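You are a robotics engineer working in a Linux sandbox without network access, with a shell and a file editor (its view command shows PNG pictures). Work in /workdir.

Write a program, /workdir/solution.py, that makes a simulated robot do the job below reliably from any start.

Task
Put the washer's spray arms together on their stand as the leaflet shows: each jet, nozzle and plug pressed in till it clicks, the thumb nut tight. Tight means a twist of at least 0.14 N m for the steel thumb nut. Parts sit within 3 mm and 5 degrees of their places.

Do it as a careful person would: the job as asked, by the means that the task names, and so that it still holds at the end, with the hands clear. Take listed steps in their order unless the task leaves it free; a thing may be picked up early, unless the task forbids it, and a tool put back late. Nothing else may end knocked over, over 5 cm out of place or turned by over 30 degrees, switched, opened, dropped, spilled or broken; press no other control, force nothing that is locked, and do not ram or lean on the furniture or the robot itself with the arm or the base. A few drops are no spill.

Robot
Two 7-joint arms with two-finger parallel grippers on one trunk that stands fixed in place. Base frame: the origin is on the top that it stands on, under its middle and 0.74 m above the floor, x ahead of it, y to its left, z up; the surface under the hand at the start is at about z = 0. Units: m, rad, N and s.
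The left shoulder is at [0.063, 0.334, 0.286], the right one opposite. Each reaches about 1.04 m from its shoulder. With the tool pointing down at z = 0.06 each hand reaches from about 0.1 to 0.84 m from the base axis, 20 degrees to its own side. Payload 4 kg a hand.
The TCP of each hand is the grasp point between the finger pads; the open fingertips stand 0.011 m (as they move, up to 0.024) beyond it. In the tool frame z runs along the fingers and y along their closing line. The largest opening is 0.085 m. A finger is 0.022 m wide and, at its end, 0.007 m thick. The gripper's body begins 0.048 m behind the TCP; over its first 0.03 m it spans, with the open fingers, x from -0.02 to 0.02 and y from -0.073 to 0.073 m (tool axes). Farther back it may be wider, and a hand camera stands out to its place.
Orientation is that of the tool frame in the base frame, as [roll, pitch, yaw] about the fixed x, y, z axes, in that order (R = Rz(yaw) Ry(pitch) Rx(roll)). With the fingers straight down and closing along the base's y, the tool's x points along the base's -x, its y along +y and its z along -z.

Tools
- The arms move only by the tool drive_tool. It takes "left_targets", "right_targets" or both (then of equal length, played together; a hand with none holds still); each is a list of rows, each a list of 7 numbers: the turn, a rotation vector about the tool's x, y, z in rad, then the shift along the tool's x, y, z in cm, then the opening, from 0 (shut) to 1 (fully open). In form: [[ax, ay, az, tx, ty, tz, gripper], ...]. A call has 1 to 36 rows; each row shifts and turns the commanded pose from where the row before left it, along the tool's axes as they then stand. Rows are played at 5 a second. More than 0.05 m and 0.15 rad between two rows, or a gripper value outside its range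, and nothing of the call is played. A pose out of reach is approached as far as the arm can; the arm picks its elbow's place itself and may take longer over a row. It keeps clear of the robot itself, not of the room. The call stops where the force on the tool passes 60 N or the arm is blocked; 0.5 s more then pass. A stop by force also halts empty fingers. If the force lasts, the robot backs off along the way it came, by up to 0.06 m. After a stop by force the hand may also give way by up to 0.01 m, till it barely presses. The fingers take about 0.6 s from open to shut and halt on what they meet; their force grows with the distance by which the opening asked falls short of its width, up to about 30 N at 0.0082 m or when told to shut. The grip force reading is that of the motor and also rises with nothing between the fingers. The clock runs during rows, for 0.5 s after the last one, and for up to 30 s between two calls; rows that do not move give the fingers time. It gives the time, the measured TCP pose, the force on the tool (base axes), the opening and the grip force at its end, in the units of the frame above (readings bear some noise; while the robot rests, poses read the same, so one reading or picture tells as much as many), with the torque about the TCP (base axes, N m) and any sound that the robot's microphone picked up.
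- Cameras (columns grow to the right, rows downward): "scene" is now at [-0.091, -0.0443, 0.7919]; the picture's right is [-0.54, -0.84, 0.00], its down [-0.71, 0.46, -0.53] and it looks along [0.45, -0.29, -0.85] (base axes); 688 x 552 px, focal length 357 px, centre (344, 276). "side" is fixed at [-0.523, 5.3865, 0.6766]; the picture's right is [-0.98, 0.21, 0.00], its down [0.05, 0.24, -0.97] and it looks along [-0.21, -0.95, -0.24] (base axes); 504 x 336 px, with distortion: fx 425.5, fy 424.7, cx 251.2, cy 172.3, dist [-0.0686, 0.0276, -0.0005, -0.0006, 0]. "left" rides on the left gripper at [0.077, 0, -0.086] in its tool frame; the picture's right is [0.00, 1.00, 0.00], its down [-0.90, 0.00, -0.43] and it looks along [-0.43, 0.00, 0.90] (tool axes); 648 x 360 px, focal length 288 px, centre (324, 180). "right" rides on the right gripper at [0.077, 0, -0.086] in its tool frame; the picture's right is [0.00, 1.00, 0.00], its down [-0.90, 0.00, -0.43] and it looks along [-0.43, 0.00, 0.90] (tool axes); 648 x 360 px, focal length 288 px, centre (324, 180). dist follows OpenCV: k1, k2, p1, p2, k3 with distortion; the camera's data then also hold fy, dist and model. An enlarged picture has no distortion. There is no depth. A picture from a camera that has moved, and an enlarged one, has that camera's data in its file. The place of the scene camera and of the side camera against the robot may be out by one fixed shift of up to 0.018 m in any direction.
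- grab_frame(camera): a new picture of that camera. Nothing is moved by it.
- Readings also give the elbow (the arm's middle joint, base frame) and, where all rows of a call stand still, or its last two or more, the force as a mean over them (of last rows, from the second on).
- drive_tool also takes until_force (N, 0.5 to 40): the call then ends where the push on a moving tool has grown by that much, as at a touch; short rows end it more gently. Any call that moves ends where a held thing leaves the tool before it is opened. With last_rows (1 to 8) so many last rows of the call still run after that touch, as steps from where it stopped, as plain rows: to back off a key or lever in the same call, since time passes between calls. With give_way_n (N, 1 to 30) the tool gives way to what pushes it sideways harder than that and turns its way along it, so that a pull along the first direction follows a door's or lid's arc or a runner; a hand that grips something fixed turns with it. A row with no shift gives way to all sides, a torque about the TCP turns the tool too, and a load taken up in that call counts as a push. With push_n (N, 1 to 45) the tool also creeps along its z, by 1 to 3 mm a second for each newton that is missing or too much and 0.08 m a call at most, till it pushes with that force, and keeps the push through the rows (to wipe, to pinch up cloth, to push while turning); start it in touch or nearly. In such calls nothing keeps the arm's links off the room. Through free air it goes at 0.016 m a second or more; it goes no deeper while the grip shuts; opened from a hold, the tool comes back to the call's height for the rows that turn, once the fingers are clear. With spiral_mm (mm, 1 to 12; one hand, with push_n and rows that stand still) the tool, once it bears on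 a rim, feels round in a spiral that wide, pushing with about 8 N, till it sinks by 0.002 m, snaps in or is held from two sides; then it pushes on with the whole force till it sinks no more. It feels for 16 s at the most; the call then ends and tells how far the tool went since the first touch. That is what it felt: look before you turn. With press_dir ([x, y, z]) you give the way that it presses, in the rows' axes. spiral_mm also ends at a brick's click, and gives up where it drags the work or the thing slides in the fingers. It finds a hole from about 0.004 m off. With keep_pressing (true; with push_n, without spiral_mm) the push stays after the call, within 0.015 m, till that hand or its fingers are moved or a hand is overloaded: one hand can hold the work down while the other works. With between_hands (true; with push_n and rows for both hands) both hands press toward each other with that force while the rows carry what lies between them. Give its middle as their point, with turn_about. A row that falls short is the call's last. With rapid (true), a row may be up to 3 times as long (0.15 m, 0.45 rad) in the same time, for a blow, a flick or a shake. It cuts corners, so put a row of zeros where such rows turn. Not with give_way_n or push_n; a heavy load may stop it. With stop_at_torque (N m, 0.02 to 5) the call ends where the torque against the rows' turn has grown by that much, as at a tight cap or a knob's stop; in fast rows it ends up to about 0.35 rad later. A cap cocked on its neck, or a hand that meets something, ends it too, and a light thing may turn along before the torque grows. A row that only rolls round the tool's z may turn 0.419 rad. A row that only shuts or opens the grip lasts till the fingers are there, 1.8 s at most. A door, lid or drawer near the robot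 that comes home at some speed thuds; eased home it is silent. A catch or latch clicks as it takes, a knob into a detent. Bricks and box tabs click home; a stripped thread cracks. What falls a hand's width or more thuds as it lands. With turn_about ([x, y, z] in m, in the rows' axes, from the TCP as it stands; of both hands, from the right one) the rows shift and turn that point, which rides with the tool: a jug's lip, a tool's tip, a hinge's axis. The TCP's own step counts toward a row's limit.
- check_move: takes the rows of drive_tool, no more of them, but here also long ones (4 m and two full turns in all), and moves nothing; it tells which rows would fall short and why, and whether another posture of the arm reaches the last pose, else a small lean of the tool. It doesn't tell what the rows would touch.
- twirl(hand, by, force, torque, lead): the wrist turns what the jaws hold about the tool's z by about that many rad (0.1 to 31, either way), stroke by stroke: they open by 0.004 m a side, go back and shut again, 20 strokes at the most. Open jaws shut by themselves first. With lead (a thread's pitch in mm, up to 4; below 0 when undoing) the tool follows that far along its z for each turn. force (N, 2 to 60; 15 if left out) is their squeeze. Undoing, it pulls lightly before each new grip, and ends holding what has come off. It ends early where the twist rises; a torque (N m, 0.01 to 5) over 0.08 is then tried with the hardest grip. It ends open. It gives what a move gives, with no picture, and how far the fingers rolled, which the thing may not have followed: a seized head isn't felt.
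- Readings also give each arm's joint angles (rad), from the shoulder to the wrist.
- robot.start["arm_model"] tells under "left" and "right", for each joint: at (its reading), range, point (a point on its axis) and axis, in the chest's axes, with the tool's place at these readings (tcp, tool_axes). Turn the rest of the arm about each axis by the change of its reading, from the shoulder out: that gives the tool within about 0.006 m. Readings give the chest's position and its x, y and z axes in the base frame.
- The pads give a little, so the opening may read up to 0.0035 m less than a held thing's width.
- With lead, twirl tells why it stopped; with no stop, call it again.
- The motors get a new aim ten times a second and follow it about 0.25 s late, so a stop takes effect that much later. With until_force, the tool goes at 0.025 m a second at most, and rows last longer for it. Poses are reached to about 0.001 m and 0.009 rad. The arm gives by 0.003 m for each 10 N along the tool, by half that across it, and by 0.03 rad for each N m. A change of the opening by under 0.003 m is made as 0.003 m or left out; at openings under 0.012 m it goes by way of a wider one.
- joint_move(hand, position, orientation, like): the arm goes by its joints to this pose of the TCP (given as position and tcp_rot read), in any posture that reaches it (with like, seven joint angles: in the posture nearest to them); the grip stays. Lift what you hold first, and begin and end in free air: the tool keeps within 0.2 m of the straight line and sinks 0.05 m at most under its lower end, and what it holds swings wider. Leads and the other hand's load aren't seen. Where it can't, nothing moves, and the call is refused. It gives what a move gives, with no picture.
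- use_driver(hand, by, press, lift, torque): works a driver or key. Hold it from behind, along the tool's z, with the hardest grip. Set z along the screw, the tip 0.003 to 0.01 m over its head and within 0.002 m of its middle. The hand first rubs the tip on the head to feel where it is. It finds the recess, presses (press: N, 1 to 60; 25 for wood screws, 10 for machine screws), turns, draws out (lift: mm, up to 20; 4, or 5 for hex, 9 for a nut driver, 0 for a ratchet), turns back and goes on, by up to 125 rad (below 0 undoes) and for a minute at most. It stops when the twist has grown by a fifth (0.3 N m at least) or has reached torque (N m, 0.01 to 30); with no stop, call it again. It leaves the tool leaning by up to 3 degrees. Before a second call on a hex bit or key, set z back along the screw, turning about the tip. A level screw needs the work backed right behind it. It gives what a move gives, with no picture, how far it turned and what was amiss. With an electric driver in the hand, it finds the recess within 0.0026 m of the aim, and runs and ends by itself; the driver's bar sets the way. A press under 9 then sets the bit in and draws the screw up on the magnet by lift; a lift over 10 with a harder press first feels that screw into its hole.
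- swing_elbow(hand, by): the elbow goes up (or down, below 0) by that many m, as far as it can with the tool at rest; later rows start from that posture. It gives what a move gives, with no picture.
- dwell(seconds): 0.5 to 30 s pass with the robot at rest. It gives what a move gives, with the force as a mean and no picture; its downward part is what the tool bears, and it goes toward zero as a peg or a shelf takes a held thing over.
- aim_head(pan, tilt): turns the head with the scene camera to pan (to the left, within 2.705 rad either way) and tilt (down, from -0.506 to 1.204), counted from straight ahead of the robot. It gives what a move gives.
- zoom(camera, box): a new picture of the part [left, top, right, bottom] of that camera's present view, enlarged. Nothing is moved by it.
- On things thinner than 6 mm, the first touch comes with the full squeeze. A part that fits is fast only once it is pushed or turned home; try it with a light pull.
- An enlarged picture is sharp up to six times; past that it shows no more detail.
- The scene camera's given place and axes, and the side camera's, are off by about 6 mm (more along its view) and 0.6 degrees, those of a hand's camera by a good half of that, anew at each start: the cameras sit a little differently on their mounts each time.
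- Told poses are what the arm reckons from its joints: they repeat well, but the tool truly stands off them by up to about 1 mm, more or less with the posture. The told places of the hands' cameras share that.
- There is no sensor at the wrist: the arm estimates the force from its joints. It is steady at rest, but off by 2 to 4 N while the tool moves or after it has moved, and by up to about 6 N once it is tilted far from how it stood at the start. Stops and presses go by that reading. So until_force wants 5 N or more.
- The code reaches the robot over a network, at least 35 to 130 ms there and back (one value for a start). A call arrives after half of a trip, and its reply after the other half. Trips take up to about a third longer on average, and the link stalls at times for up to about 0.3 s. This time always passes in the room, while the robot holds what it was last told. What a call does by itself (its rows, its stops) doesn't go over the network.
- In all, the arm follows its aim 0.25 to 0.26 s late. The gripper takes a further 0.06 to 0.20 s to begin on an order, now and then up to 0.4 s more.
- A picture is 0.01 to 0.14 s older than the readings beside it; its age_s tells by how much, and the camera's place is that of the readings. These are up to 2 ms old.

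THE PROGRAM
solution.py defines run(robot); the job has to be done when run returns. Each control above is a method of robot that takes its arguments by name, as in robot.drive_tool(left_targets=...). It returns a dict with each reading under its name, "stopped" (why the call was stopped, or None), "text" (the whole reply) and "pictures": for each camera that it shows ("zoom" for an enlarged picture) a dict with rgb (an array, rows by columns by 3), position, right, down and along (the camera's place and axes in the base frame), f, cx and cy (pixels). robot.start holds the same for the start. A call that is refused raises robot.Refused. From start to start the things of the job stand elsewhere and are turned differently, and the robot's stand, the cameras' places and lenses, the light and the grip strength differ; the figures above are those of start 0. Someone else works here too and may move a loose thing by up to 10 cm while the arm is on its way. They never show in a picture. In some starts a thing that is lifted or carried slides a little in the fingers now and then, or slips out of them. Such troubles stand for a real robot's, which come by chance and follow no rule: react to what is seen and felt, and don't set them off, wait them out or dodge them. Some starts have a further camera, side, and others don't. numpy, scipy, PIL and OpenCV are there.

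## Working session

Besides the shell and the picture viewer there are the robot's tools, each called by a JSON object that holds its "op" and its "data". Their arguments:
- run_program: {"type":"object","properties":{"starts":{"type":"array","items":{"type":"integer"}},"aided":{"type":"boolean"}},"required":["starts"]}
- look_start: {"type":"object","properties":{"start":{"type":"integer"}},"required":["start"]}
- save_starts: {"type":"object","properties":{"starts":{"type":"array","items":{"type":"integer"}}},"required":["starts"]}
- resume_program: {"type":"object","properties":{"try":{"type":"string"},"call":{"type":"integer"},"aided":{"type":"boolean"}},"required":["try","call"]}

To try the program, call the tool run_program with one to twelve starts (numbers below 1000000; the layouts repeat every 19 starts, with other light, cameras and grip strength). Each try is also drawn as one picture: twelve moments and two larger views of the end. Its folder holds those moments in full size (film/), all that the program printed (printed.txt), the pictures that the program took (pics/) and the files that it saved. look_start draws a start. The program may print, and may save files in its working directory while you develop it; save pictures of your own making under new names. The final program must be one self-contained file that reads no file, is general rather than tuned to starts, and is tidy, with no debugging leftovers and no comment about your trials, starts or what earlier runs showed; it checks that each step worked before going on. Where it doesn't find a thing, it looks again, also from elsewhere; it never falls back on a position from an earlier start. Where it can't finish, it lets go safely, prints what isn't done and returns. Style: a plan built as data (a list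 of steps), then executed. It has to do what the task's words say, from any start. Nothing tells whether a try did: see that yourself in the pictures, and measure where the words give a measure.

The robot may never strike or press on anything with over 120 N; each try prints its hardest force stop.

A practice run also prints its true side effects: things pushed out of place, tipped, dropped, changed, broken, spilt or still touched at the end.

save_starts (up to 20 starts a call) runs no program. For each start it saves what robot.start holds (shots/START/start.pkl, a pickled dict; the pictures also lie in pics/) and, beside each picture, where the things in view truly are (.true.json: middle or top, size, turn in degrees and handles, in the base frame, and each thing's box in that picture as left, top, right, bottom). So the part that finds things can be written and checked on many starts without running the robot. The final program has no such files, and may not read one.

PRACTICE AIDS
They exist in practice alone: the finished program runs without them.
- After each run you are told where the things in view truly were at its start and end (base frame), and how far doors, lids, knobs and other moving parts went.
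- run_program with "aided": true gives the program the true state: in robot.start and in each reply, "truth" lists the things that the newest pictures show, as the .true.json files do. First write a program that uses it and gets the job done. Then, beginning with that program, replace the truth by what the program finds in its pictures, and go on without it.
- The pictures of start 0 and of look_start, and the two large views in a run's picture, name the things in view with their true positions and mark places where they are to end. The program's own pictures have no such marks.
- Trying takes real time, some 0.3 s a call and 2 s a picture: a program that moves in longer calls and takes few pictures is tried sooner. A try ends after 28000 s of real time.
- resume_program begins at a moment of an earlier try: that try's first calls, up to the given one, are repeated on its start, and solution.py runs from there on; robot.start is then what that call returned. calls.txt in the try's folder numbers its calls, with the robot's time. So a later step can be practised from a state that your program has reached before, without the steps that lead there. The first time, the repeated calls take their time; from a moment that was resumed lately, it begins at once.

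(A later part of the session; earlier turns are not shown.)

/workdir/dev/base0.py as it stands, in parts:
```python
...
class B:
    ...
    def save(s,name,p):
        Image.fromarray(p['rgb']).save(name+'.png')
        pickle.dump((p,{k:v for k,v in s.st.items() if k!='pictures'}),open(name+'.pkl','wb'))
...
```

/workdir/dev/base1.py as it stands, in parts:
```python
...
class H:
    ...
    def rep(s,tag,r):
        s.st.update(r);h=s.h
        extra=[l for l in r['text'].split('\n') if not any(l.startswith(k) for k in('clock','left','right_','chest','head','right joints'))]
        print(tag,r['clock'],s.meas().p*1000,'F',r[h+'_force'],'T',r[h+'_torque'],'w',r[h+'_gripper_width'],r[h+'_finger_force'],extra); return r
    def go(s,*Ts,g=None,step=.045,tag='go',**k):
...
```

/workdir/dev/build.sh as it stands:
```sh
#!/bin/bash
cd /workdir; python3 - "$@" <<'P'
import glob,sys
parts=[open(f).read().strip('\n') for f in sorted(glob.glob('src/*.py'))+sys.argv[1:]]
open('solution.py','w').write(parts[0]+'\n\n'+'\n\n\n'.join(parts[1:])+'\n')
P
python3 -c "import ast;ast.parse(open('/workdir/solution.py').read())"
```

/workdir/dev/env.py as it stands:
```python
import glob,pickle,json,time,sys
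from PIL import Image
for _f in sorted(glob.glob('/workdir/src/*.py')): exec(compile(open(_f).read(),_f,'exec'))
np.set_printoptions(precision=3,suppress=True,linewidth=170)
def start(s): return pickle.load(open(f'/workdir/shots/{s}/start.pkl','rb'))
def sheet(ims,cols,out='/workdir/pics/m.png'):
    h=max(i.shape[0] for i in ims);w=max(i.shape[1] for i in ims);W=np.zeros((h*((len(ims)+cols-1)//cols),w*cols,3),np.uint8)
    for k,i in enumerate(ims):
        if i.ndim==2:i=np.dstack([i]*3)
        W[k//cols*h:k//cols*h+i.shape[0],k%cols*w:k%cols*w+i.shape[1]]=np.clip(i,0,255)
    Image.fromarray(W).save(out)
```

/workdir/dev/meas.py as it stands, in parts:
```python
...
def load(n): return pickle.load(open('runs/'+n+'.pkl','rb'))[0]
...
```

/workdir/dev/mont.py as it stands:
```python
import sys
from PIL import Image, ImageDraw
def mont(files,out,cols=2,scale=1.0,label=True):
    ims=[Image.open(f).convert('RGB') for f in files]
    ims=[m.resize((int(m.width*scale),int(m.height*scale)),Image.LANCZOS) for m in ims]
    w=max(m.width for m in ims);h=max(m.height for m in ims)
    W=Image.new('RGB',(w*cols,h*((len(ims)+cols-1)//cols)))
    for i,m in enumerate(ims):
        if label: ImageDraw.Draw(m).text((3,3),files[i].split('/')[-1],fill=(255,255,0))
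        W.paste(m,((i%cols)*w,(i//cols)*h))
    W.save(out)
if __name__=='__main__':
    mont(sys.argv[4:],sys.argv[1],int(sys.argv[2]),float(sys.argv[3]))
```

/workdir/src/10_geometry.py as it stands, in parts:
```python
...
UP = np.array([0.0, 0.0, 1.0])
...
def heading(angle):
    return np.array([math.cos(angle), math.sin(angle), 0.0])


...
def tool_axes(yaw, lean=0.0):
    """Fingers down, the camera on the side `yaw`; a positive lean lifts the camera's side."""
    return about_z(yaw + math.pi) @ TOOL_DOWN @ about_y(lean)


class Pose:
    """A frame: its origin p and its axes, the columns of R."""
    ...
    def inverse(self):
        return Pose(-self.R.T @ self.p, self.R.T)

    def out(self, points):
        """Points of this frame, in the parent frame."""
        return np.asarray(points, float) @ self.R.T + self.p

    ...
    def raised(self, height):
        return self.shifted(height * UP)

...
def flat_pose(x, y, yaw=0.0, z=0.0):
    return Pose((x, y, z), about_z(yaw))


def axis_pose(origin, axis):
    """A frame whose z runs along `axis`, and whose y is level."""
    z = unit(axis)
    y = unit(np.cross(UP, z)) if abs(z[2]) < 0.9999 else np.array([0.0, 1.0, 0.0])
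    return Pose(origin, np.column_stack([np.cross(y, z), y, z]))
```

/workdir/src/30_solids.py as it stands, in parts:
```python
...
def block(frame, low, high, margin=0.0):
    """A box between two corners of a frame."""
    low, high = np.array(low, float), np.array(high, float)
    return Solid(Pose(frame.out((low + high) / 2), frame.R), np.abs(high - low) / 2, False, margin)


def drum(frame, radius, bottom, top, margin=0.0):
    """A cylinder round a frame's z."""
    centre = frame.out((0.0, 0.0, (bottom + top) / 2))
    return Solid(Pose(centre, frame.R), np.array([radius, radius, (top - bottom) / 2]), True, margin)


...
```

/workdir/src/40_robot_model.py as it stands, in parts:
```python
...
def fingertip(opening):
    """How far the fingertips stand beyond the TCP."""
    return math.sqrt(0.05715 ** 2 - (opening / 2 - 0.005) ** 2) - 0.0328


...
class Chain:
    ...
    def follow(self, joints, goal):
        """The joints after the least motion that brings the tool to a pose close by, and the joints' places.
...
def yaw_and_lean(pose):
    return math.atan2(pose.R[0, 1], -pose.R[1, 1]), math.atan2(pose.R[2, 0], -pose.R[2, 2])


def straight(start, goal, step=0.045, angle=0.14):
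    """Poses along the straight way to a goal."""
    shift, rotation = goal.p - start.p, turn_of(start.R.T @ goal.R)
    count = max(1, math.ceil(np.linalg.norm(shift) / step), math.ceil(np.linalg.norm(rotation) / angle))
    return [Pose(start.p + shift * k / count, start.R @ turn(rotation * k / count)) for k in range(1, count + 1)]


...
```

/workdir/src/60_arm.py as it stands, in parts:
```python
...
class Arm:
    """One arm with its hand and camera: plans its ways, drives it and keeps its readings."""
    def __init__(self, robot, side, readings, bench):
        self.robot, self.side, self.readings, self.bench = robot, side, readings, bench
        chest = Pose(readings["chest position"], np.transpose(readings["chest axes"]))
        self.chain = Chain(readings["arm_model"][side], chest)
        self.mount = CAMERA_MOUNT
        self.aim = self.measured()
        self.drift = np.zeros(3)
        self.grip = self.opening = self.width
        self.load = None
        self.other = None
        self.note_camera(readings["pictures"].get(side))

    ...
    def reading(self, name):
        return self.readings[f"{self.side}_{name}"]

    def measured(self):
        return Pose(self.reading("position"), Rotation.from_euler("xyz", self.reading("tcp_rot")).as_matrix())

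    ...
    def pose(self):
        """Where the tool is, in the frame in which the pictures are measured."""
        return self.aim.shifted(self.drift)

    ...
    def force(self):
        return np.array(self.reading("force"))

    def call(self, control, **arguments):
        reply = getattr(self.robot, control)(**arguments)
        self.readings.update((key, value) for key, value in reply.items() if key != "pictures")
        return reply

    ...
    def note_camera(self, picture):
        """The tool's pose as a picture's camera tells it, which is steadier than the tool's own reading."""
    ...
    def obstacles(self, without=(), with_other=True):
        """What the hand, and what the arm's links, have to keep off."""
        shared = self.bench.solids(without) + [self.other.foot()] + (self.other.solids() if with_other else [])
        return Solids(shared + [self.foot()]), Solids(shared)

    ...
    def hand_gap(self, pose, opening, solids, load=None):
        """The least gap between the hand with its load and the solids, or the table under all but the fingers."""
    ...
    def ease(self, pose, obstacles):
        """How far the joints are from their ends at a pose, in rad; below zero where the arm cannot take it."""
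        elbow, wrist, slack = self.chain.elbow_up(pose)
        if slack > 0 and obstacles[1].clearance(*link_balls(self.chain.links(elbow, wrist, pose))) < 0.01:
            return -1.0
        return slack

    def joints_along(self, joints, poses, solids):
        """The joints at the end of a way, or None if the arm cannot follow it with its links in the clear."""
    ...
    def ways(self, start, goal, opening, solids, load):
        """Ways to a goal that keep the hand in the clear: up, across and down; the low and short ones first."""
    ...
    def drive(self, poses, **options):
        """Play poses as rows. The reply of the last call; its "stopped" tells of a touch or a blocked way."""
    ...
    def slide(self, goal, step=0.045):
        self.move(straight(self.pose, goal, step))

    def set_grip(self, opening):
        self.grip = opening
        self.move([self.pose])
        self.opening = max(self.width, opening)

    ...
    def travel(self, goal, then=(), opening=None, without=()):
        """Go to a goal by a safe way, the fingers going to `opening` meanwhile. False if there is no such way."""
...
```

```bash
cd /workdir && cat dev/t1.py; cut -c1-200 runs/008_start0/printed.txt | head -30; python3 - <<'P'
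exec(open('dev/env.py').read())
for s in range(19):
    st=start(s)
    print(s,np.array(st['left_joint angles']),np.array(st['left_position']),'|',np.array(st['right_joint angles']),np.array(st['right_position']))
print(np.array(st['arm_model']['left']['range']))
P
```

```text
exec(open('/workdir/dev/env.py').read())
ims=[]
for s in range(19):
    p=start(s)['pictures']['scene'];v=View(p,told_pose(p));ch=Chart((.1,-.8),(.7,.5),.004)
    px=v.pixels(ch.points(.006));L=v.sample(v.log,px);L-=np.median(L.reshape(-1,3),0);b,w,g=shades(L)
    plate=np.clip((-w-0.06)/0.1,0,1)*(b<0.05)*(b>-1.0)*(w>-0.6)
    best=[]
    for yaw in np.radians(np.arange(-90,90,3)):
        k=np.stack(np.indices((91,91)),-1)*.004-.18;k=np.abs(k@about_z(yaw)[:2,:2]);d=np.maximum(k[...,0]-.105,k[...,1]-.135)
        K=(d<0)/np.sum(d<0)-((d>0.004)&(d<.03))/np.sum((d>0.004)&(d<.03))
        S=cv2.filter2D(plate.astype(np.float32),-1,K.astype(np.float32),borderType=cv2.BORDER_CONSTANT);i=np.unravel_index(S.argmax(),S.shape);best.append((S[i],np.degrees(yaw),*ch.place(i,0)[:2]))
    sc,yaw,x,y=max(best);print(s,np.array(max(best)))
    S=flat_pose(x,y,np.radians(yaw));c2=Chart((-.55,-.75),(.6,.8),.0035)
    im=v.sample(v.rgb,v.pixels(S.out(c2.points(0))))[::-1,::-1].copy();im*=150/np.median(im)
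    im[(np.arange(im.shape[0])-int(.6/.0035))%29==0,::3]=(255,0,0);im[::3,(np.arange(im.shape[1])-int(.8/.0035))%29==0]=(255,0,0)
    ims.append(im)
sheet([ims[i] for i in (0,2,4,6,8,9,10,11,12,15,16,18)],4)
park left False
  no right [ 0.56 -0.68  0.  ] 3.14 0.0
view right [ 0.56 -0.68  0.  ] 0 clk 6.5 real 3.7 [-0.773  0.428  0.068  1.171 -0.234  1.367  0.86 ] 0.004
view right [ 0.35 -0.68  0.  ] 0 clk 9.9 real 2.0 [-1.087  0.155  0.166  1.552 -0.288  1.361  1.299] 0.005
view right [ 0.14 -0.68  0.  ] 0 clk 12.4 real 1.3 [-1.442  0.124  0.421  1.599 -0.311  1.517  1.89 ] 0.013
park right True
  no left [ 0.56 -0.19  0.  ] 3.14 0.0
  no left [ 0.56 -0.19  0.  ] 0 0.3
  no left [ 0.56 -0.19  0.  ] 1.57 0.0
  no left [ 0.56 -0.19  0.  ] -1.57 0.2
  no left [ 0.35 -0.19  0.  ] 0 0.3
  no left [ 0.35 -0.19  0.  ] 3.14 0.0
  no left [ 0.35 -0.19  0.  ] 1.57 0.0
view left [ 0.35 -0.19  0.  ] -1.57 clk 23.0 real 2.9 [ 0.93   0.365  0.061  1.272 -0.197  1.3    0.73 ] 0.004
  no left [ 0.14 -0.19  0.  ] 0 0.0
view left [ 0.14 -0.19  0.  ] 3.14 clk 26.9 real 2.5 [ 1.021  0.712 -0.314  0.719 -0.054  1.813  1.861] 0.034
0 [ 0.632  0.548 -0.159  0.808  0.084  1.791  2.393] [ 0.46  -0.008  0.405] | [-0.077  0.199  0.607  1.635 -0.115  1.344 -2.44 ] [ 0.384 -0.535  0.317]
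1 [ 0.658  0.763  0.059  0.667 -0.042  1.712  2.52 ] [ 0.543 -0.03   0.325] | [ 0.382  0.222  0.951  1.545 -0.182  1.468 -2.566] [ 0.42  -0.466  0.353]
2 [ 0.447  0.206 -0.291  1.431  0.059  1.511  2.407] [0.367 0.083 0.37 ] | [-0.689  0.365 -1.421  1.44   0.361  1.639  2.447] [ 0.402 -0.224  0.396]
3 [ 0.794  0.569  0.131  0.869 -0.07   1.707  2.449] [ 0.459 -0.032  0.373] | [ 0.112  0.171  0.689  1.735 -0.113  1.276 -2.538] [ 0.387 -0.494  0.298]
4 [ 0.583 -0.047  0.101  1.651  0.005  1.538  2.66 ] [0.323 0.194 0.386] | [ 0.291  0.14  -0.386  1.419  0.052  1.593  2.47 ] [ 0.357 -0.118  0.401]
5 [ 0.794  0.578  0.113  0.878 -0.063  1.689  2.435] [ 0.459 -0.038  0.365] | [ 0.492  0.276  0.976  1.642 -0.234  1.347 -2.621] [ 0.439 -0.427  0.309]
6 [ 0.775  0.62   0.061  0.663 -0.037  1.859  2.405] [ 0.458 -0.044  0.408] | [-0.014  0.127  0.531  1.676 -0.066  1.356 -2.587] [ 0.382 -0.493  0.326]
7 [ 0.367  0.024 -0.162  1.648  0.003  1.47   2.611] [0.337 0.168 0.365] | [-0.113  0.319 -0.747  1.497  0.218  1.408  2.499] [ 0.431 -0.16   0.328]
8 [-0.143  0.25  -0.653  1.609  0.155  1.335  2.609] [0.418 0.19  0.312] | [-0.613  0.342 -1.3    1.492  0.332  1.557  2.464] [ 0.406 -0.215  0.372]
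9 [ 0.086  0.333  0.799  1.372 -0.236  1.536 -2.45 ] [0.447 0.521 0.36 ] | [ 0.927  0.471  0.045  1.269 -0.021  1.401  2.26 ] [0.371 0.063 0.298]
10 [ 0.351  0.152 -0.339  1.398  0.052  1.599  2.457] [0.359 0.111 0.402] | [-0.665  0.578 -1.356  1.497  0.564  1.515  2.456] [ 0.47  -0.273  0.319]
11 [-0.642  0.457 -1.485  1.501  0.457  1.593  2.321] [0.408 0.213 0.367] | [ 0.143  0.119 -0.511  1.517  0.058  1.522  2.487] [ 0.352 -0.133  0.38 ]
12 [ 0.302  0.192 -0.428  1.527  0.079  1.44   2.409] [0.363 0.099 0.349] | [ 2.014 -0.703  1.332  1.742  0.681  1.592  2.405] [ 0.414 -0.352  0.312]
13 [ 0.857  0.223  0.209  1.314 -0.049  1.609  2.487] [0.371 0.066 0.398] | [ 1.988 -0.494  1.201  1.649  0.461  1.672  2.361] [ 0.365 -0.279  0.384]
14 [ 0.833  0.634  0.157  0.702 -0.098  1.812  2.414] [ 0.456 -0.059  0.39 ] | [-0.574  0.375  0.195  1.407 -0.072  1.367 -2.368] [ 0.412 -0.629  0.303]
15 [ 0.028  0.316 -0.559  1.564  0.171  1.312  2.532] [0.434 0.154 0.298] | [-0.325  0.307 -0.976  1.443  0.253  1.524  2.501] [ 0.421 -0.184  0.366]
16 [ 0.496  0.414 -0.175  1.04   0.07   1.691  2.494] [0.455 0.061 0.401] | [ 0.702  0.372  1.21   1.613 -0.353  1.401 -2.595] [ 0.456 -0.39   0.312]
17 [ 0.778  0.67  -0.016  0.571  0.01   1.899  2.354] [ 0.455 -0.065  0.408] | [-0.323  0.031  0.199  1.506 -0.005  1.606 -2.618] [ 0.348 -0.491  0.407]
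18 [ 0.061  0.218  0.436  1.389 -0.093  1.553 -2.775] [0.45  0.436 0.38 ] | [ 0.372  0.393 -0.302  1.29   0.113  1.477  2.48 ] [ 0.453 -0.08   0.337]
[[-3.054  3.054]
 [-2.199  2.199]
 [-3.054  3.054]
 [ 0.035  2.531]
 [-3.054  3.054]
 [-2.042  2.042]
 [-3.054  3.054]]
```

```bash
cd /workdir && cat > dev/physbase.py <<'P'
import pickle,time
from PIL import Image
np.set_printoptions(precision=1, suppress=True, linewidth=160)
class Bench0:
    extra=[]
    def solids(s,without=()):
        S=s.stand
        o=[block(S,(.41,-1,0),(.6,2,1.5)),block(S,(-1,-.8,0),(1,-.63,1.5)),block(S,(.17,-.28,0),(.42,.28,.27)),
          block(S,(-.2,.66,0),(.42,1.5,.28)),block(Pose(),(-.16,-.055,0),(.06,.055,.9))]
        for k in(1,-1): o+=[block(S,(-.025,k*.099,0),(.025,k*.111,.045),.002),block(S,(k*.077,-.019,0),(k*.089,.019,.093),.002)]
        o+=[drum(S,.007,0,.118,.001)]
        return o+s.extra
def setup(robot):
    global rd,b,A,S,L,Rr
    rd=dict(robot.start);rd.setdefault('pictures',{})
    if 'arm_model' not in rd:
        st=pickle.load(open('/workdir/shots/0/start.pkl','rb'))
        for k in('arm_model','chest position','chest axes'): rd.setdefault(k,st[k])
    b=Bench0();A={h:Arm(robot,h,rd,b) for h in('left','right')};A['left'].other=A['right'];A['right'].other=A['left']
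    b.stand=S=flat_pose(.3745,-.4493);L=A['left'];Rr=A['right']
def rep(tag,a,r=None):
    ex=[] if r is None else [l for l in r['text'].split('\n') if not any(l.startswith(k) for k in('clock','left','right','chest','head'))]
    print(tag,rd['clock'],a.measured().p*1000,'F',a.force,'w %.1f'%(a.width*1000),a.reading('finger_force'),ex)
def pic(a,name,box=[162,120,486,300],who=None):
    r=a.call('zoom',camera=a.side,box=box);p=r['pictures']['zoom'];a.note_camera(p);Image.fromarray(p['rgb']).save(name+'.png')
    pickle.dump((p,{k:v for k,v in rd.items() if k!='pictures'},r.get('truth')),open(name+'.pkl','wb'))
    if who: print('   ',name,[(t['name'][:9],np.array(t['centre'])*1000,t['yaw'],t['tilt']) for t in r['truth'] if who in t['name']])
def corner_at(X,R,w,side=-1): return Pose(np.array(X)-R@[side*.011,0,fingertip(w)],R)
def goto(a,cands,up=.04,opening=None):
    for T in cands:
        if a.ease(T,a.obstacles())>0.1 and a.hand_gap(T,opening or a.opening,a.obstacles()[0])>0 and a.travel(T.raised(up),then=[T],opening=opening): return T
    raise Exception('no way')
def away(a,X): d=np.array(X)[:2]-a.chain.shoulder[:2];return math.atan2(d[1],d[0])
P
cat > dev/phys1.py <<'P'
def run(robot):
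    setup(robot);a=Rr
    print(L.travel(Pose((.36,.40,.40),tool_axes(0))))
    X=np.array([.367,.009,.0015]);y=away(a,X)
    T=goto(a,[corner_at(X,tool_axes(y+d,.6),.036) for d in(0,.5,-.5,1,-1,1.5,-1.5)],opening=.056)
    pic(a,'ring0',who='ring');a.slide(T);rep('down',a);a.set_grip(0);a.opening=.036;rep('grip',a);a.slide(T.raised(.04));pic(a,'ring1',who='ring');rep('up',a)
    X=S.out((0,0,.021+.0015));y=away(a,X)
    T=goto(a,[corner_at(X,tool_axes(y+d,.6),.036) for d in(0,.4,-.4,.8,-.8,1.2,-1.2,1.6,-1.6)],up=.105);print(yaw_and_lean(T))
    pic(a,'ring2',who='ring');r=a.drive(straight(a.pose,T,.01),until_force=8);rep('lower',a,r);pic(a,'ring3',who='ring')
    a.set_grip(.052);a.slide(a.pose.raised(.11));pic(a,'ring4',who='ring')
    # blue jet from the plate
    r=a.call('grab_frame',camera='right')
    for t in r['truth']: print(t['name'],t['centre'],t['yaw'],t['tilt'])
P
dev/build.sh dev/physbase.py dev/phys1.py; python3 -c "
import json
for t in json.load(open('shots/0/pics/000_scene.true.json'))[:20]: print(t)" 2>&1 | cut -c1-220 | head -20
```

```text
Traceback (most recent call last):
  File "<string>", line 3, in <module>
    for t in json.load(open('shots/0/pics/000_scene.true.json'))[:20]: print(t)
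             ~~~~~~~~~~~~~~~~~~~~~~~~~~~~~~~~~~~~~~~~~~~~~~~~~~~^^^^^
KeyError: slice(None, 20, None)
```

{"op": "run_program", "data": {"starts": [0], "aided": true}}

```text
start 0: the program ran to its end; ended at 33 s after 18 calls; force stops 0; side effects: none; picture: runs/009_start0/film.png
truly, at the start (base frame, m): bearing ring middle [0.367, 0.009, 0.005], turned -168.0 degrees; wide wash arm middle [0.34, -0.239, 0.012], turned 12.0 degrees; spacer sleeve middle [0.504, -0.488, 0.011], turned 62.0 degrees; narrow rinse arm middle [0.13, -0.498, 0.008], turned 141.0 degrees; brass bush middle [0.397, -0.88, 0.004], turned -20.0 degrees; steel thumb nut middle [0.605, -0.815, 0.008], turned 159.0 degrees; red rinse nozzle middle [0.3, -0.622, 0.007], turned -102.0 degrees; red rinse nozzle middle [0.419, -0.417, 0.013], turned 101.0 degrees; red rinse nozzle middle [0.364, -0.627, 0.007], turned -66.0 degrees; red rinse nozzle middle [0.202, -0.824, 0.007], turned 100.0 degrees; blue wash jet middle [0.469, -0.112, 0.009], turned -151.0 degrees; blue wash jet middle [0.355, -0.381, 0.015], turned -18.0 degrees; blue wash jet middle [0.511, 0.023, 0.009], turned -102.0 degrees; blue wash jet middle [0.517, -0.112, 0.009], turned -55.0 degrees; orange wash jet middle [0.158, -0.127, 0.009], turned -36.0 degrees; orange wash jet middle [0.202, -0.346, 0.009], turned 114.0 degrees
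truly, at the end (base frame, m): bearing ring middle [0.374, -0.449, 0.029], turned 55.0 degrees; wide wash arm middle [0.34, -0.239, 0.012], turned 12.0 degrees; spacer sleeve middle [0.504, -0.488, 0.011], turned 62.0 degrees; narrow rinse arm middle [0.13, -0.498, 0.008], turned 141.0 degrees; brass bush middle [0.397, -0.88, 0.004], turned -20.0 degrees; steel thumb nut middle [0.605, -0.815, 0.008], turned 159.0 degrees; red rinse nozzle middle [0.3, -0.622, 0.007], turned -102.0 degrees; red rinse nozzle middle [0.419, -0.417, 0.013], turned 101.0 degrees; red rinse nozzle middle [0.364, -0.627, 0.007], turned -66.0 degrees; red rinse nozzle middle [0.202, -0.824, 0.007], turned 100.0 degrees; blue wash jet middle [0.469, -0.112, 0.009], turned -151.0 degrees; blue wash jet middle [0.355, -0.381, 0.015], turned -18.0 degrees; blue wash jet middle [0.511, 0.023, 0.009], turned -102.0 degrees; blue wash jet middle [0.517, -0.112, 0.009], turned -55.0 degrees; orange wash jet middle [0.158, -0.127, 0.009], turned -36.0 degrees; orange wash jet middle [0.202, -0.346, 0.009], turned 114.0 degrees
True
    ring0 [('bearing r', array([367.,   9.,   5.]), -168.0, 0)]
down 15.2 [364.    7.5  27. ] F [-1.5 -0.1  0.6] w 56.3 0.1 []
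grip 16.9 [364.    7.3  27. ] F [-1.5  0.1  0.2] w 35.6 29.4 []
    ring1 [('bearing r', array([366.,  10.,  45.]), -169.0, 0)]
up 17.7 [364.    7.2  67.7] F [-1.1 -0.9  0.3] w 35.6 29.7 []
(-1.5469839659032887, 0.6)
    ring2 [('bearing r', array([ 374., -449.,  131.]), 54.0, 0)]
lower 29.0 [ 373.5 -446.3   50.9] F [ 0.9 -2.   2.2] w 35.6 29.9 ["stopped in row 11 (right hand): the force on the tool changed by as much as was asked; the commanded pose now lies on the row's line, as far along as the tool got"]
    ring3 [('bearing r', array([ 374., -449.,   29.]), 54.0, 0)]
    ring4 [('bearing r', array([ 374., -449.,   29.]), 55.0, 0)]
bearing ring [0.374, -0.449, 0.029] 55.0 0
wide wash arm [0.34, -0.239, 0.012] 12.0 0
spacer sleeve [0.504, -0.488, 0.011] 62.0 0
narrow rinse arm [0.13, -0.498, 0.008] 141.0 0
steel thumb nut [0.605, -0.815, 0.008] 159.0 0
red rinse nozzle [0.3, -0.622, 0.007] -102.0 90
red rinse nozzle [0.419, -0.417, 0.013] 101.0 90
red rinse nozzle [0.364, -0.627, 0.007] -66.0 90
red rinse nozzle [0.202, -0.824, 0.007] 100.0 90
blue wash jet [0.469, -0.112, 0.009] -151.0 90
blue wash jet [0.355, -0.381, 0.015] -18.0 90
blue wash jet [0.511, 0.023, 0.009] -102.0 90
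blue wash jet [0.517, -0.112, 0.009] -55.0 90
orange wash jet [0.158, -0.127, 0.009] -36.0 90
orange wash jet [0.202, -0.346, 0.009] 114.0 90
black end plug [0.575, -0.102, 0.009] 74.0 90
```

```bash
cd /workdir && cd runs/009_start0 && python3 ../../dev/mont.py ../../pics/m.png 2 0.8 ring0.png ring1.png ring2.png ring4.png; cat calls.txt | cut -c1-100
```

```text
1 0.2 s check_move
2 5.6 s drive_tool
3 6.2 s check_move
4 14.0 s drive_tool
5 14.2 s zoom
6 15.2 s drive_tool
7 16.9 s drive_tool
8 17.7 s drive_tool
9 17.9 s zoom
10 18.5 s check_move
11 23.6 s drive_tool
12 23.7 s zoom
13 29.0 s drive_tool
14 29.1 s zoom
15 30.9 s drive_tool
16 32.2 s drive_tool
17 32.4 s zoom
18 32.7 s grab_frame
```

View /workdir/pics/m.png

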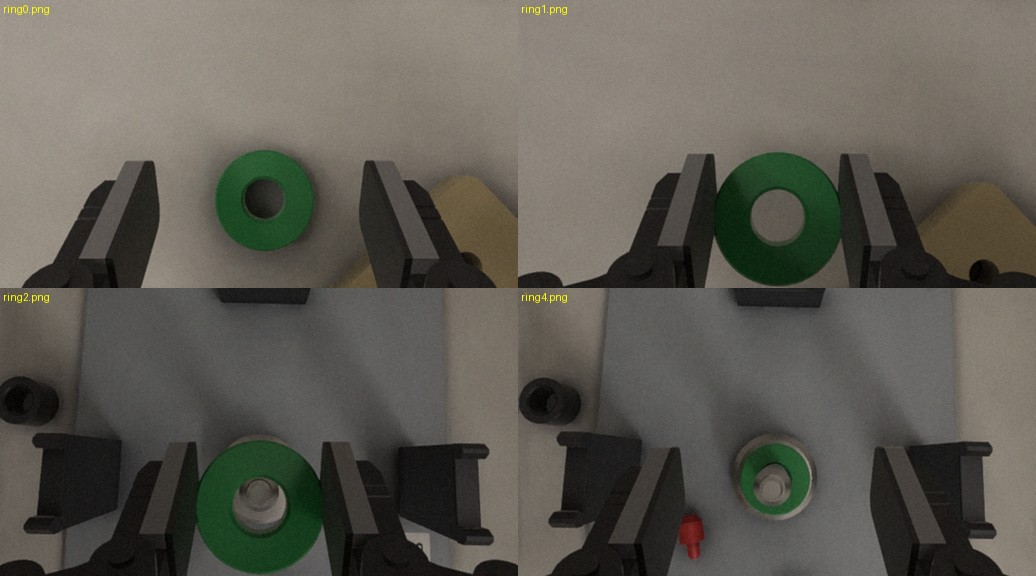

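```bash
cd /workdir && cat > dev/phys2.py <<'P'
def run(robot):
    setup(robot);a=Rr
    a.aim=Pose(a.aim.p,tool_axes(*yaw_and_lean(a.aim)))
    X=np.array([.34,-.239,.002]);y=math.radians(12)
    T=goto(a,[corner_at(X-.0035*heading(y+d),tool_axes(y+d,.52),.036) for d in(0,math.pi)],opening=.056)
    pic(a,'w0',who='wide');a.slide(T);rep('down',a);a.set_grip(0);a.opening=.036;rep('grip',a);a.slide(T.raised(.14));pic(a,'w1',[0,0,648,360],who='wide');rep('up',a)
    X=S.out((0,0,.034+.002))
    T=goto(a,[corner_at(X-.0035*heading(d),tool_axes(d,.52),.036) for d in(-math.pi/2,math.pi/2)],up=.1);print(yaw_and_lean(T))
    pic(a,'w2',[0,0,648,360],who='wide');r=a.drive(straight(a.pose,T.raised(-.002),.01),until_force=8);rep('lower',a,r);pic(a,'w3',who='wide')
    a.set_grip(.052);a.slide(a.pose.raised(.11));pic(a,'w4',[0,0,648,360],who='wide')
    b.extra=[block(S,(-.018,-.17,.034),(.018,.17,.054),.001)]
    # orange jet
    c=np.array([.202,-.346,.0012]);h=math.radians(114)   # stem direction
    c=np.array([.469,-.112,.0012]);h=math.radians(-151)
    c=np.array([.517,-.112,.0012]);h=math.radians(-55)
    sh=c+heading(h)*.0025
    T=goto(a,[corner_at(sh-.009*heading(h),tool_axes(h,.87),.017)],opening=.034,up=.03)
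    pic(a,'j0',who='blue');a.slide(T);rep('down',a);a.set_grip(0);a.opening=.017;rep('grip',a);a.slide(T.raised(.04));pic(a,'j1',[243,170,405,260],who='blue');rep('up',a)
    pickle.dump(T.inverse()*axis_pose(sh+(.0085-.0012)*UP,-heading(h)),open('hold.pkl','wb')) if 0 else None
    G=T.inverse()*axis_pose(sh+(.0085-.0012)*UP,-heading(h));print(G.p*1000,list(G.R[:,2]))
P
dev/build.sh dev/physbase.py dev/phys2.py
```

```text
(no output)
```

{"op": "resume_program", "data": {"try": "009_start0", "call": 18, "aided": true}}

```text
start 0: the program crashed; ended at 33 s after 0 calls; force stops 0; side effects: none; picture: runs/010_start0/film.png
truly, at the start (base frame, m): bearing ring middle [0.367, 0.009, 0.005], turned -168.0 degrees; wide wash arm middle [0.34, -0.239, 0.012], turned 12.0 degrees; spacer sleeve middle [0.504, -0.488, 0.011], turned 62.0 degrees; narrow rinse arm middle [0.13, -0.498, 0.008], turned 141.0 degrees; brass bush middle [0.397, -0.88, 0.004], turned -20.0 degrees; steel thumb nut middle [0.605, -0.815, 0.008], turned 159.0 degrees; red rinse nozzle middle [0.3, -0.622, 0.007], turned -102.0 degrees; red rinse nozzle middle [0.419, -0.417, 0.013], turned 101.0 degrees; red rinse nozzle middle [0.364, -0.627, 0.007], turned -66.0 degrees; red rinse nozzle middle [0.202, -0.824, 0.007], turned 100.0 degrees; blue wash jet middle [0.469, -0.112, 0.009], turned -151.0 degrees; blue wash jet middle [0.355, -0.381, 0.015], turned -18.0 degrees; blue wash jet middle [0.511, 0.023, 0.009], turned -102.0 degrees; blue wash jet middle [0.517, -0.112, 0.009], turned -55.0 degrees; orange wash jet middle [0.158, -0.127, 0.009], turned -36.0 degrees; orange wash jet middle [0.202, -0.346, 0.009], turned 114.0 degrees
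truly, at the end (base frame, m): bearing ring middle [0.374, -0.449, 0.029], turned 55.0 degrees; wide wash arm middle [0.34, -0.239, 0.012], turned 12.0 degrees; spacer sleeve middle [0.504, -0.488, 0.011], turned 62.0 degrees; narrow rinse arm middle [0.13, -0.498, 0.008], turned 141.0 degrees; brass bush middle [0.397, -0.88, 0.004], turned -20.0 degrees; steel thumb nut middle [0.605, -0.815, 0.008], turned 159.0 degrees; red rinse nozzle middle [0.3, -0.622, 0.007], turned -102.0 degrees; red rinse nozzle middle [0.419, -0.417, 0.013], turned 101.0 degrees; red rinse nozzle middle [0.364, -0.627, 0.007], turned -66.0 degrees; red rinse nozzle middle [0.202, -0.824, 0.007], turned 100.0 degrees; blue wash jet middle [0.469, -0.112, 0.009], turned -151.0 degrees; blue wash jet middle [0.355, -0.381, 0.015], turned -18.0 degrees; blue wash jet middle [0.511, 0.023, 0.009], turned -102.0 degrees; blue wash jet middle [0.517, -0.112, 0.009], turned -55.0 degrees; orange wash jet middle [0.158, -0.127, 0.009], turned -36.0 degrees; orange wash jet middle [0.202, -0.346, 0.009], turned 114.0 degrees
Traceback (most recent call last):
  File "solution.py", line 684, in run
    T=goto(a,[corner_at(X-.0035*heading(y+d),tool_axes(y+d,.52),.036) for d in(0,math.pi)],opening=.056)
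  File "solution.py", line 676, in goto
    raise Exception('no way')
Exception: no way
```

```bash
cd /workdir && cat > /tmp/d.py <<'P'
exec(open('dev/env.py').read());exec(open('dev/physbase.py').read())
np.set_printoptions(precision=3)
p,r,t=pickle.load(open('runs/009_start0/ring4.pkl','rb'))
class R: start=r
setup(R());a=Rr
X=np.array([.34,-.239,.002]);y=math.radians(12)
for d in(0,math.pi):
    T=corner_at(X-.0035*heading(y+d),tool_axes(y+d,.52),.036)
    print(a.ease(T,a.obstacles()),a.hand_gap(T,.056,a.obstacles()[0]),a.joints)
    fh,fl=a.obstacles()
    for k,w in enumerate(itertools.islice(a.ways(a.pose,T.raised(.04),.056,fh,None),6)):
        q=a.joints
        for i,P in enumerate(w):
            rr=a.chain.follow(q,P)
            if rr is None: break
            q=rr[0]
        print(k,len(w),i,q,a.joints_along(a.joints,w,fl))
P
python3 /tmp/d.py; cat runs/010_start0/calls.txt | tail -3
```

```text
-0.35857830267842905 0.03 [ 1.1    0.672  1.342  2.253 -0.115  0.595 -1.311]
0 16 4 [ 1.473  0.484  1.457  2.49   0.073  0.31  -1.169] None
1 16 5 [ 1.506  0.454  1.432  2.491  0.104  0.269 -1.127] None
2 17 5 [ 1.578  0.451  1.574  2.458  0.12   0.392 -1.18 ] None
3 17 7 [ 1.718  0.373  1.604  2.498  0.204  0.3   -1.099] None
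4 19 13 [ 0.926  0.042  0.685  2.421  0.101  0.477 -0.418] None
5 19 14 [ 0.976  0.011  0.648  2.489  0.276  0.347 -0.564] None
-1.0 0.03 [ 1.1    0.672  1.342  2.253 -0.115  0.595 -1.311]
0 13 12 [ 0.997  1.15   1.298  1.86  -0.804  1.536 -2.276] [ 0.997  1.15   1.298  1.86  -0.804  1.536 -2.276]
1 13 12 [ 0.996  1.146  1.294  1.86  -0.801  1.533 -2.279] [ 0.996  1.146  1.294  1.86  -0.801  1.533 -2.279]
2 14 13 [ 1.003  1.167  1.32   1.86  -0.816  1.554 -2.26 ] [ 1.003  1.167  1.32   1.86  -0.816  1.554 -2.26 ]
3 14 13 [ 1.002  1.163  1.315  1.86  -0.813  1.549 -2.264] [ 1.002  1.163  1.315  1.86  -0.813  1.549 -2.264]
4 17 16 [ 0.952  1.049  1.159  1.862 -0.725  1.432 -2.378] [ 0.952  1.049  1.159  1.862 -0.725  1.432 -2.378]
5 17 16 [ 0.95   1.046  1.154  1.862 -0.722  1.428 -2.382] [ 0.95   1.046  1.154  1.862 -0.722  1.428 -2.382]
16 32.2 s drive_tool
17 32.4 s zoom
18 32.7 s grab_frame
```

```bash
cd /workdir && cat > dev/phys2.py <<'P'
def flat_at(X,R,w): return Pose(np.array(X)-R@[0,0,fingertip(w)],R)
def run(robot):
    setup(robot);a=Rr
    a.aim=Pose(a.aim.p,tool_axes(*yaw_and_lean(a.aim)))
    X=np.array([.34,-.239,.003]);y=math.radians(12)
    T=goto(a,[flat_at(X-.03*heading(y+d),tool_axes(y+d,0),.036) for d in(0,math.pi)],opening=.056)
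    pic(a,'w0',who='wide');a.slide(T);rep('down',a);a.set_grip(0);a.opening=.036;rep('grip',a);a.slide(T.raised(.14));pic(a,'w1',[0,0,648,360],who='wide');rep('up',a,a.call('dwell',seconds=.5))
    X=S.out((0,0,.034+.003))
    T=goto(a,[flat_at(X-.03*heading(d),tool_axes(d,0),.036) for d in(math.pi/2,-math.pi/2)],up=.1);print(yaw_and_lean(T))
    pic(a,'w2',[0,0,648,360],who='wide');r=a.drive(straight(a.pose,T.raised(-.002),.01),until_force=8);rep('lower',a,r);pic(a,'w3',who='wide')
    a.set_grip(.052);a.slide(a.pose.raised(.11));pic(a,'w4',[0,0,648,360],who='wide')
    b.extra=[block(S,(-.018,-.17,.034),(.018,.17,.054),.001)]
    for c,h in(([.202,-.346,.0012],114),([.158,-.127,.0012],-36),([.517,-.112,.0012],-55),([.469,-.112,.0012],-151),([.511,.023,.0012],-102)):
        c=np.array(c);h=math.radians(h);sh=c+heading(h)*.0025
        try: T=goto(a,[corner_at(sh-.009*heading(h),tool_axes(h,.87),.017)],opening=.034,up=.03);break
        except Exception as e: print(c*1000,e)
    pic(a,'j0',who='wash jet');a.slide(T);rep('down',a);a.set_grip(0);a.opening=.017;rep('grip',a);a.slide(T.raised(.04));pic(a,'j1',[243,170,405,260],who='wash jet');rep('up',a)
    G=T.inverse()*axis_pose(sh+(.0085-.0012)*UP,-heading(h));print(G.p*1000,list(G.R[:,2]))
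P
dev/build.sh dev/physbase.py dev/phys2.py
```

```text
(no output)
```

{"op": "resume_program", "data": {"try": "009_start0", "call": 18, "aided": true}}

```text
start 0: the program ran to its end; ended at 69 s after 23 calls; force stops 0; side effects: arm jet is still touched; picture: runs/011_start0/film.png
truly, at the start (base frame, m): bearing ring middle [0.367, 0.009, 0.005], turned -168.0 degrees; wide wash arm middle [0.34, -0.239, 0.012], turned 12.0 degrees; spacer sleeve middle [0.504, -0.488, 0.011], turned 62.0 degrees; narrow rinse arm middle [0.13, -0.498, 0.008], turned 141.0 degrees; brass bush middle [0.397, -0.88, 0.004], turned -20.0 degrees; steel thumb nut middle [0.605, -0.815, 0.008], turned 159.0 degrees; red rinse nozzle middle [0.3, -0.622, 0.007], turned -102.0 degrees; red rinse nozzle middle [0.419, -0.417, 0.013], turned 101.0 degrees; red rinse nozzle middle [0.364, -0.627, 0.007], turned -66.0 degrees; red rinse nozzle middle [0.202, -0.824, 0.007], turned 100.0 degrees; blue wash jet middle [0.469, -0.112, 0.009], turned -151.0 degrees; blue wash jet middle [0.355, -0.381, 0.015], turned -18.0 degrees; blue wash jet middle [0.511, 0.023, 0.009], turned -102.0 degrees; blue wash jet middle [0.517, -0.112, 0.009], turned -55.0 degrees; orange wash jet middle [0.158, -0.127, 0.009], turned -36.0 degrees; orange wash jet middle [0.202, -0.346, 0.009], turned 114.0 degrees
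truly, at the end (base frame, m): wide wash arm middle [0.374, -0.45, 0.046], turned -90.0 degrees; narrow rinse arm middle [0.13, -0.498, 0.008], turned 141.0 degrees; brass bush middle [0.397, -0.88, 0.004], turned -20.0 degrees; steel thumb nut middle [0.605, -0.815, 0.008], turned 159.0 degrees; red rinse nozzle middle [0.3, -0.622, 0.007], turned -102.0 degrees; red rinse nozzle middle [0.419, -0.417, 0.013], turned 101.0 degrees; red rinse nozzle middle [0.202, -0.824, 0.007], turned 100.0 degrees; blue wash jet middle [0.469, -0.112, 0.009], turned -151.0 degrees; blue wash jet middle [0.511, 0.023, 0.009], turned -102.0 degrees; blue wash jet middle [0.517, -0.112, 0.049], turned 30.0 degrees; orange wash jet middle [0.158, -0.127, 0.009], turned -36.0 degrees; orange wash jet middle [0.202, -0.346, 0.009], turned 114.0 degrees; black end plug middle [0.575, -0.102, 0.009], turned 74.0 degrees; black end plug middle [0.583, -0.233, 0.009], turned -23.0 degrees; jet board middle [0.329, -0.08, 0.007], turned -90.0 degrees; furred strainer middle [0.409, 0.43, 0.009], turned -90.0 degrees
    w0 [('wide wash', array([ 340., -239.,   12.]), 12.0, 0)]
down 37.7 [ 367.9 -233.6   26.2] F [-0.6 -1.8  1.2] w 56.3 0.0 []
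grip 39.0 [ 367.8 -233.4   26.3] F [-0.9 -1.5  1.9] w 36.1 30.0 []
    w1 [('wide wash', array([ 340., -239.,  152.]), 12.0, 0)]
up 41.8 [ 368.1 -233.5  166.7] F [-0.7  0.2 -3.2] w 36.1 29.8 []
(1.5707963267948963, 0.0)
    w2 [('wide wash', array([ 373., -450.,  140.]), -90.0, 4)]
lower 55.2 [ 374.2 -478.6   63.8] F [-1.   0.1 -1.9] w 36.1 29.3 ["stopped in row 11 (right hand): the force on the tool changed by as much as was asked; the commanded pose now lies on the row's line, as far along as the tool got"]
    w3 [('wide wash', array([ 374., -450.,   46.]), -90.0, 0)]
    w4 [('wide wash', array([ 374., -450.,   46.]), -90.0, 0)]
[ 202.  -346.     1.2] no way
[ 158.  -127.     1.2] no way
    j0 [('blue wash', array([ 469., -112.,    9.]), -151.0, 90), ('blue wash', array([ 355., -381.,   15.]), -18.0, 90), ('blue wash', array([511.,  23.,   9.]), -102.0, 90), ('blue wash', array([ 517., -112.,    9.]), -55.0, 90), ('orange wa', array([ 158., -127.,    9.]), -36.0, 90), ('orange wa', array([ 202., -346.,    9.]), 114.0, 90)]
down 67.2 [506.  -97.2  26.5] F [-0.2  0.6  0.5] w 34.3 0.1 []
grip 68.4 [505.7 -97.2  26.5] F [-0.3  0.5  0.7] w 16.7 30.6 []
    j1 [('blue wash', array([ 469., -112.,    9.]), -151.0, 90), ('blue wash', array([ 355., -381.,   15.]), -18.0, 90), ('blue wash', array([511.,  23.,   9.]), -102.0, 90), ('blue wash', array([ 517., -112.,   49.]), 30.0, 90), ('orange wa', array([ 158., -127.,    9.]), -36.0, 90), ('orange wa', array([ 202., -346.,    9.]), 114.0, 90)]
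up 69.2 [505.6 -96.9  66.9] F [-1.4  1.3 -0.4] w 16.7 30.3 []
[ 0.4  0.  26.4] [np.float64(-0.6448265472393563), np.float64(-9.93645430657544e-17), np.float64(-0.7643289370247407)]
```

```bash
cd /workdir && cd runs/011_start0 && python3 ../../dev/mont.py ../../pics/m.png 2 0.8 w2.png w4.png j0.png j1.png; tail -8 calls.txt | cut -c1-100
```

```text
34 58.0 s zoom
35 58.5 s check_move
36 66.0 s drive_tool
37 66.1 s zoom
38 67.2 s drive_tool
39 68.4 s drive_tool
40 69.2 s drive_tool
41 69.3 s zoom
```

View /workdir/pics/m.png

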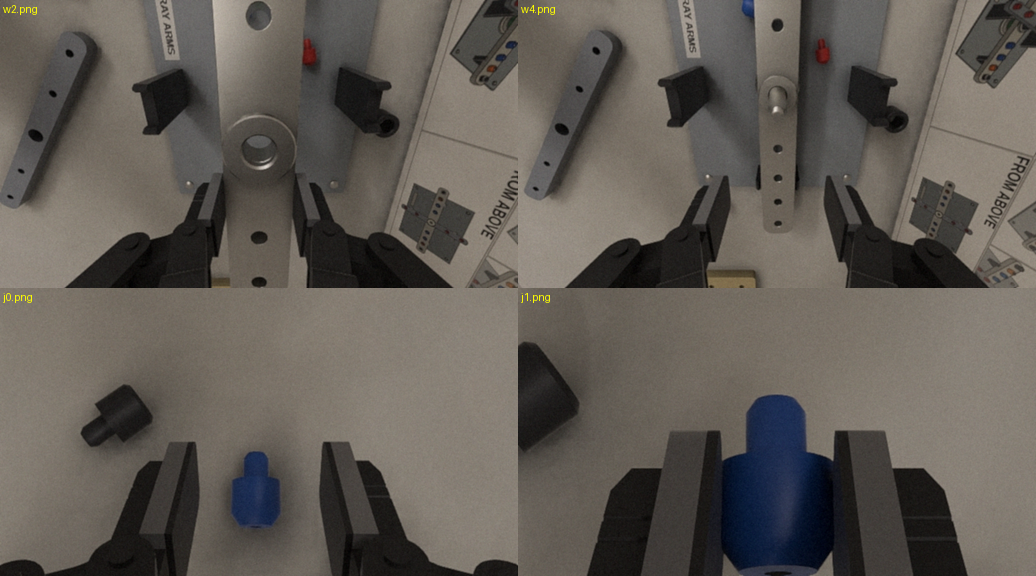

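```bash
cd /workdir && cat > dev/phys3.py <<'P'
def run(robot):
    setup(robot);a=Rr
    a.aim=Pose(a.aim.p,tool_axes(*yaw_and_lean(a.aim)));a.grip=0;a.opening=.017
    pic(a,'k0')
    b.extra=[block(S,(-.018,-.17,.034),(.018,.17,.054),-.002)]
    g=np.array([.0004,0,.0264]);H=S.out((0,.122,.054));H[1]-=.0003
    def tool(yaw,z):
        R=tool_axes(yaw,.87-math.pi/2);return Pose(H+z*UP-R@g,R)
    T=goto(a,[tool(y,.012) for y in(math.pi/2,1.2,1.9,.8,2.3)],up=.03);print(yaw_and_lean(T))
    a.slide(T);pic(a,'k1',[243,170,405,260]);rep('above',a,a.call('dwell',seconds=.5))
    for dz in(3,5,6,7,8):
        a.slide(T.raised(-dz/1000));rep('dz %d'%dz,a)
    pic(a,'k2',[243,170,405,260],who='blue')
    a.slide(T.raised(-.006));a.set_grip(.025);a.slide(T.raised(.02));pic(a,'k3',[243,170,405,260],who='blue')
    a.set_grip(0)
    R=T.R;P=corner_at(H+.03*UP,R,0,side=1);a.slide(P);rep('over',a)
    for z in(22,20,18,16,14,12,10,8):
        r=a.drive([corner_at(H+z/1000*UP,R,0,side=1)]);rep('z %d'%z,a,r)
        if 'click' in r['text'] or a.force[2]>35: break
    pic(a,'k4',[243,170,405,260],who='blue');a.slide(P);pic(a,'k5',[243,170,405,260],who='blue')
P
dev/build.sh dev/physbase.py dev/phys3.py
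```

```text
(no output)
```

{"op": "resume_program", "data": {"try": "011_start0", "call": 41, "aided": true}}

```text
start 0: the program ran to its end; ended at 96 s after 29 calls; force stops 0; side effects: none; picture: runs/012_start0/film.png
truly, at the start (base frame, m): bearing ring middle [0.367, 0.009, 0.005], turned -168.0 degrees; wide wash arm middle [0.34, -0.239, 0.012], turned 12.0 degrees; spacer sleeve middle [0.504, -0.488, 0.011], turned 62.0 degrees; narrow rinse arm middle [0.13, -0.498, 0.008], turned 141.0 degrees; brass bush middle [0.397, -0.88, 0.004], turned -20.0 degrees; steel thumb nut middle [0.605, -0.815, 0.008], turned 159.0 degrees; red rinse nozzle middle [0.3, -0.622, 0.007], turned -102.0 degrees; red rinse nozzle middle [0.419, -0.417, 0.013], turned 101.0 degrees; red rinse nozzle middle [0.364, -0.627, 0.007], turned -66.0 degrees; red rinse nozzle middle [0.202, -0.824, 0.007], turned 100.0 degrees; blue wash jet middle [0.469, -0.112, 0.009], turned -151.0 degrees; blue wash jet middle [0.355, -0.381, 0.015], turned -18.0 degrees; blue wash jet middle [0.511, 0.023, 0.009], turned -102.0 degrees; blue wash jet middle [0.517, -0.112, 0.009], turned -55.0 degrees; orange wash jet middle [0.158, -0.127, 0.009], turned -36.0 degrees; orange wash jet middle [0.202, -0.346, 0.009], turned 114.0 degrees
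truly, at the end (base frame, m): wide wash arm middle [0.374, -0.45, 0.046], turned -90.0 degrees; spacer sleeve middle [0.504, -0.488, 0.011], turned 62.0 degrees; narrow rinse arm middle [0.13, -0.498, 0.008], turned 141.0 degrees; brass bush middle [0.397, -0.88, 0.004], turned -20.0 degrees; steel thumb nut middle [0.605, -0.815, 0.008], turned 159.0 degrees; red rinse nozzle middle [0.3, -0.622, 0.007], turned -102.0 degrees; red rinse nozzle middle [0.419, -0.417, 0.013], turned 101.0 degrees; red rinse nozzle middle [0.202, -0.824, 0.007], turned 100.0 degrees; blue wash jet middle [0.469, -0.112, 0.009], turned -151.0 degrees; blue wash jet middle [0.355, -0.381, 0.015], turned -18.0 degrees; blue wash jet middle [0.511, 0.023, 0.009], turned -102.0 degrees; blue wash jet middle [0.374, -0.341, 0.06], turned -180.0 degrees; orange wash jet middle [0.158, -0.127, 0.009], turned -36.0 degrees; orange wash jet middle [0.202, -0.346, 0.009], turned 114.0 degrees; black end plug middle [0.575, -0.102, 0.009], turned 74.0 degrees; jet board middle [0.329, -0.08, 0.007], turned -90.0 degrees
(1.5707963267948963, -0.7007963267948966)
above 78.2 [ 373.8 -311.1   87.2] F [-1.2  1.6  1. ] w 16.7 29.8 []
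dz 3 79.1 [ 373.9 -311.1   84.6] F [-2.1  2.2  1.5] w 16.7 29.7 []
dz 5 79.9 [ 373.9 -310.8   84.1] F [-2.7  1.6  4.5] w 16.7 29.9 []
dz 6 80.7 [ 373.9 -310.7   84. ] F [-2.9  1.7  7.5] w 16.7 29.8 []
dz 7 81.5 [ 373.9 -310.7   84. ] F [-3.2  1.9  9.9] w 16.7 30.2 []
dz 8 82.3 [ 373.9 -310.7   84. ] F [-3.5  1.6 12.5] w 16.7 29.7 []
    k2 [('blue wash', array([ 469., -112.,    9.]), -151.0, 90), ('blue wash', array([ 355., -381.,   15.]), -18.0, 90), ('blue wash', array([511.,  23.,   9.]), -102.0, 90), ('blue wash', array([ 374., -326.,   64.]), 92.0, 0)]
    k3 [('blue wash', array([ 469., -112.,    9.]), -151.0, 90), ('blue wash', array([ 355., -381.,   15.]), -18.0, 90), ('blue wash', array([511.,  23.,   9.]), -102.0, 90), ('blue wash', array([ 375., -341.,   61.]), -180.0, 90)]
over 88.5 [ 373.  -320.1  110.3] F [-2.1  1.5  0.2] w 0.0 24.3 []
z 22 89.4 [ 372.4 -320.   102.3] F [-1.8  1.6  0.1] w 0.0 23.3 []
z 20 90.2 [ 372.9 -320.2   99.9] F [-1.9  1.1 -0.2] w 0.0 24.2 []
z 18 91.0 [ 373.  -320.1   98.5] F [-1.6 -0.6  0.1] w 0.0 24.4 []
z 16 91.8 [ 373.1 -319.9   96.3] F [-2.6 -0.6 -0.6] w 0.0 24.4 []
z 14 92.7 [ 373.1 -320.1   94.1] F [-1.3  1.1 -0.5] w 0.0 23.9 []
z 12 93.5 [ 373.2 -320.    92.1] F [-0.7  1.2 -0.7] w 0.0 24.0 []
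z 10 94.3 [ 372.8 -320.    89.9] F [-0.1  2.   0.2] w 0.0 24.0 []
z 8 95.1 [ 373.1 -320.1   88.5] F [-0.5  1.   1. ] w 0.0 24.5 []
    k4 [('blue wash', array([ 469., -112.,    9.]), -151.0, 90), ('blue wash', array([ 355., -381.,   15.]), -18.0, 90), ('blue wash', array([511.,  23.,   9.]), -102.0, 90), ('blue wash', array([ 374., -341.,   60.]), -180.0, 90)]
    k5 [('blue wash', array([ 469., -112.,    9.]), -151.0, 90), ('blue wash', array([ 355., -381.,   15.]), -18.0, 90), ('blue wash', array([511.,  23.,   9.]), -102.0, 90), ('blue wash', array([ 374., -341.,   60.]), -180.0, 90)]
```

```bash
cd /workdir && cd runs/012_start0 && python3 ../../dev/mont.py ../../pics/m.png 2 0.8 k1.png k2.png k3.png k5.png; tail -28 calls.txt | cut -c1-100 | head -8
```

```text
43 69.8 s check_move
44 75.9 s drive_tool
45 76.8 s drive_tool
46 76.9 s zoom
47 78.2 s dwell
48 79.1 s drive_tool
49 79.9 s drive_tool
50 80.7 s drive_tool
```

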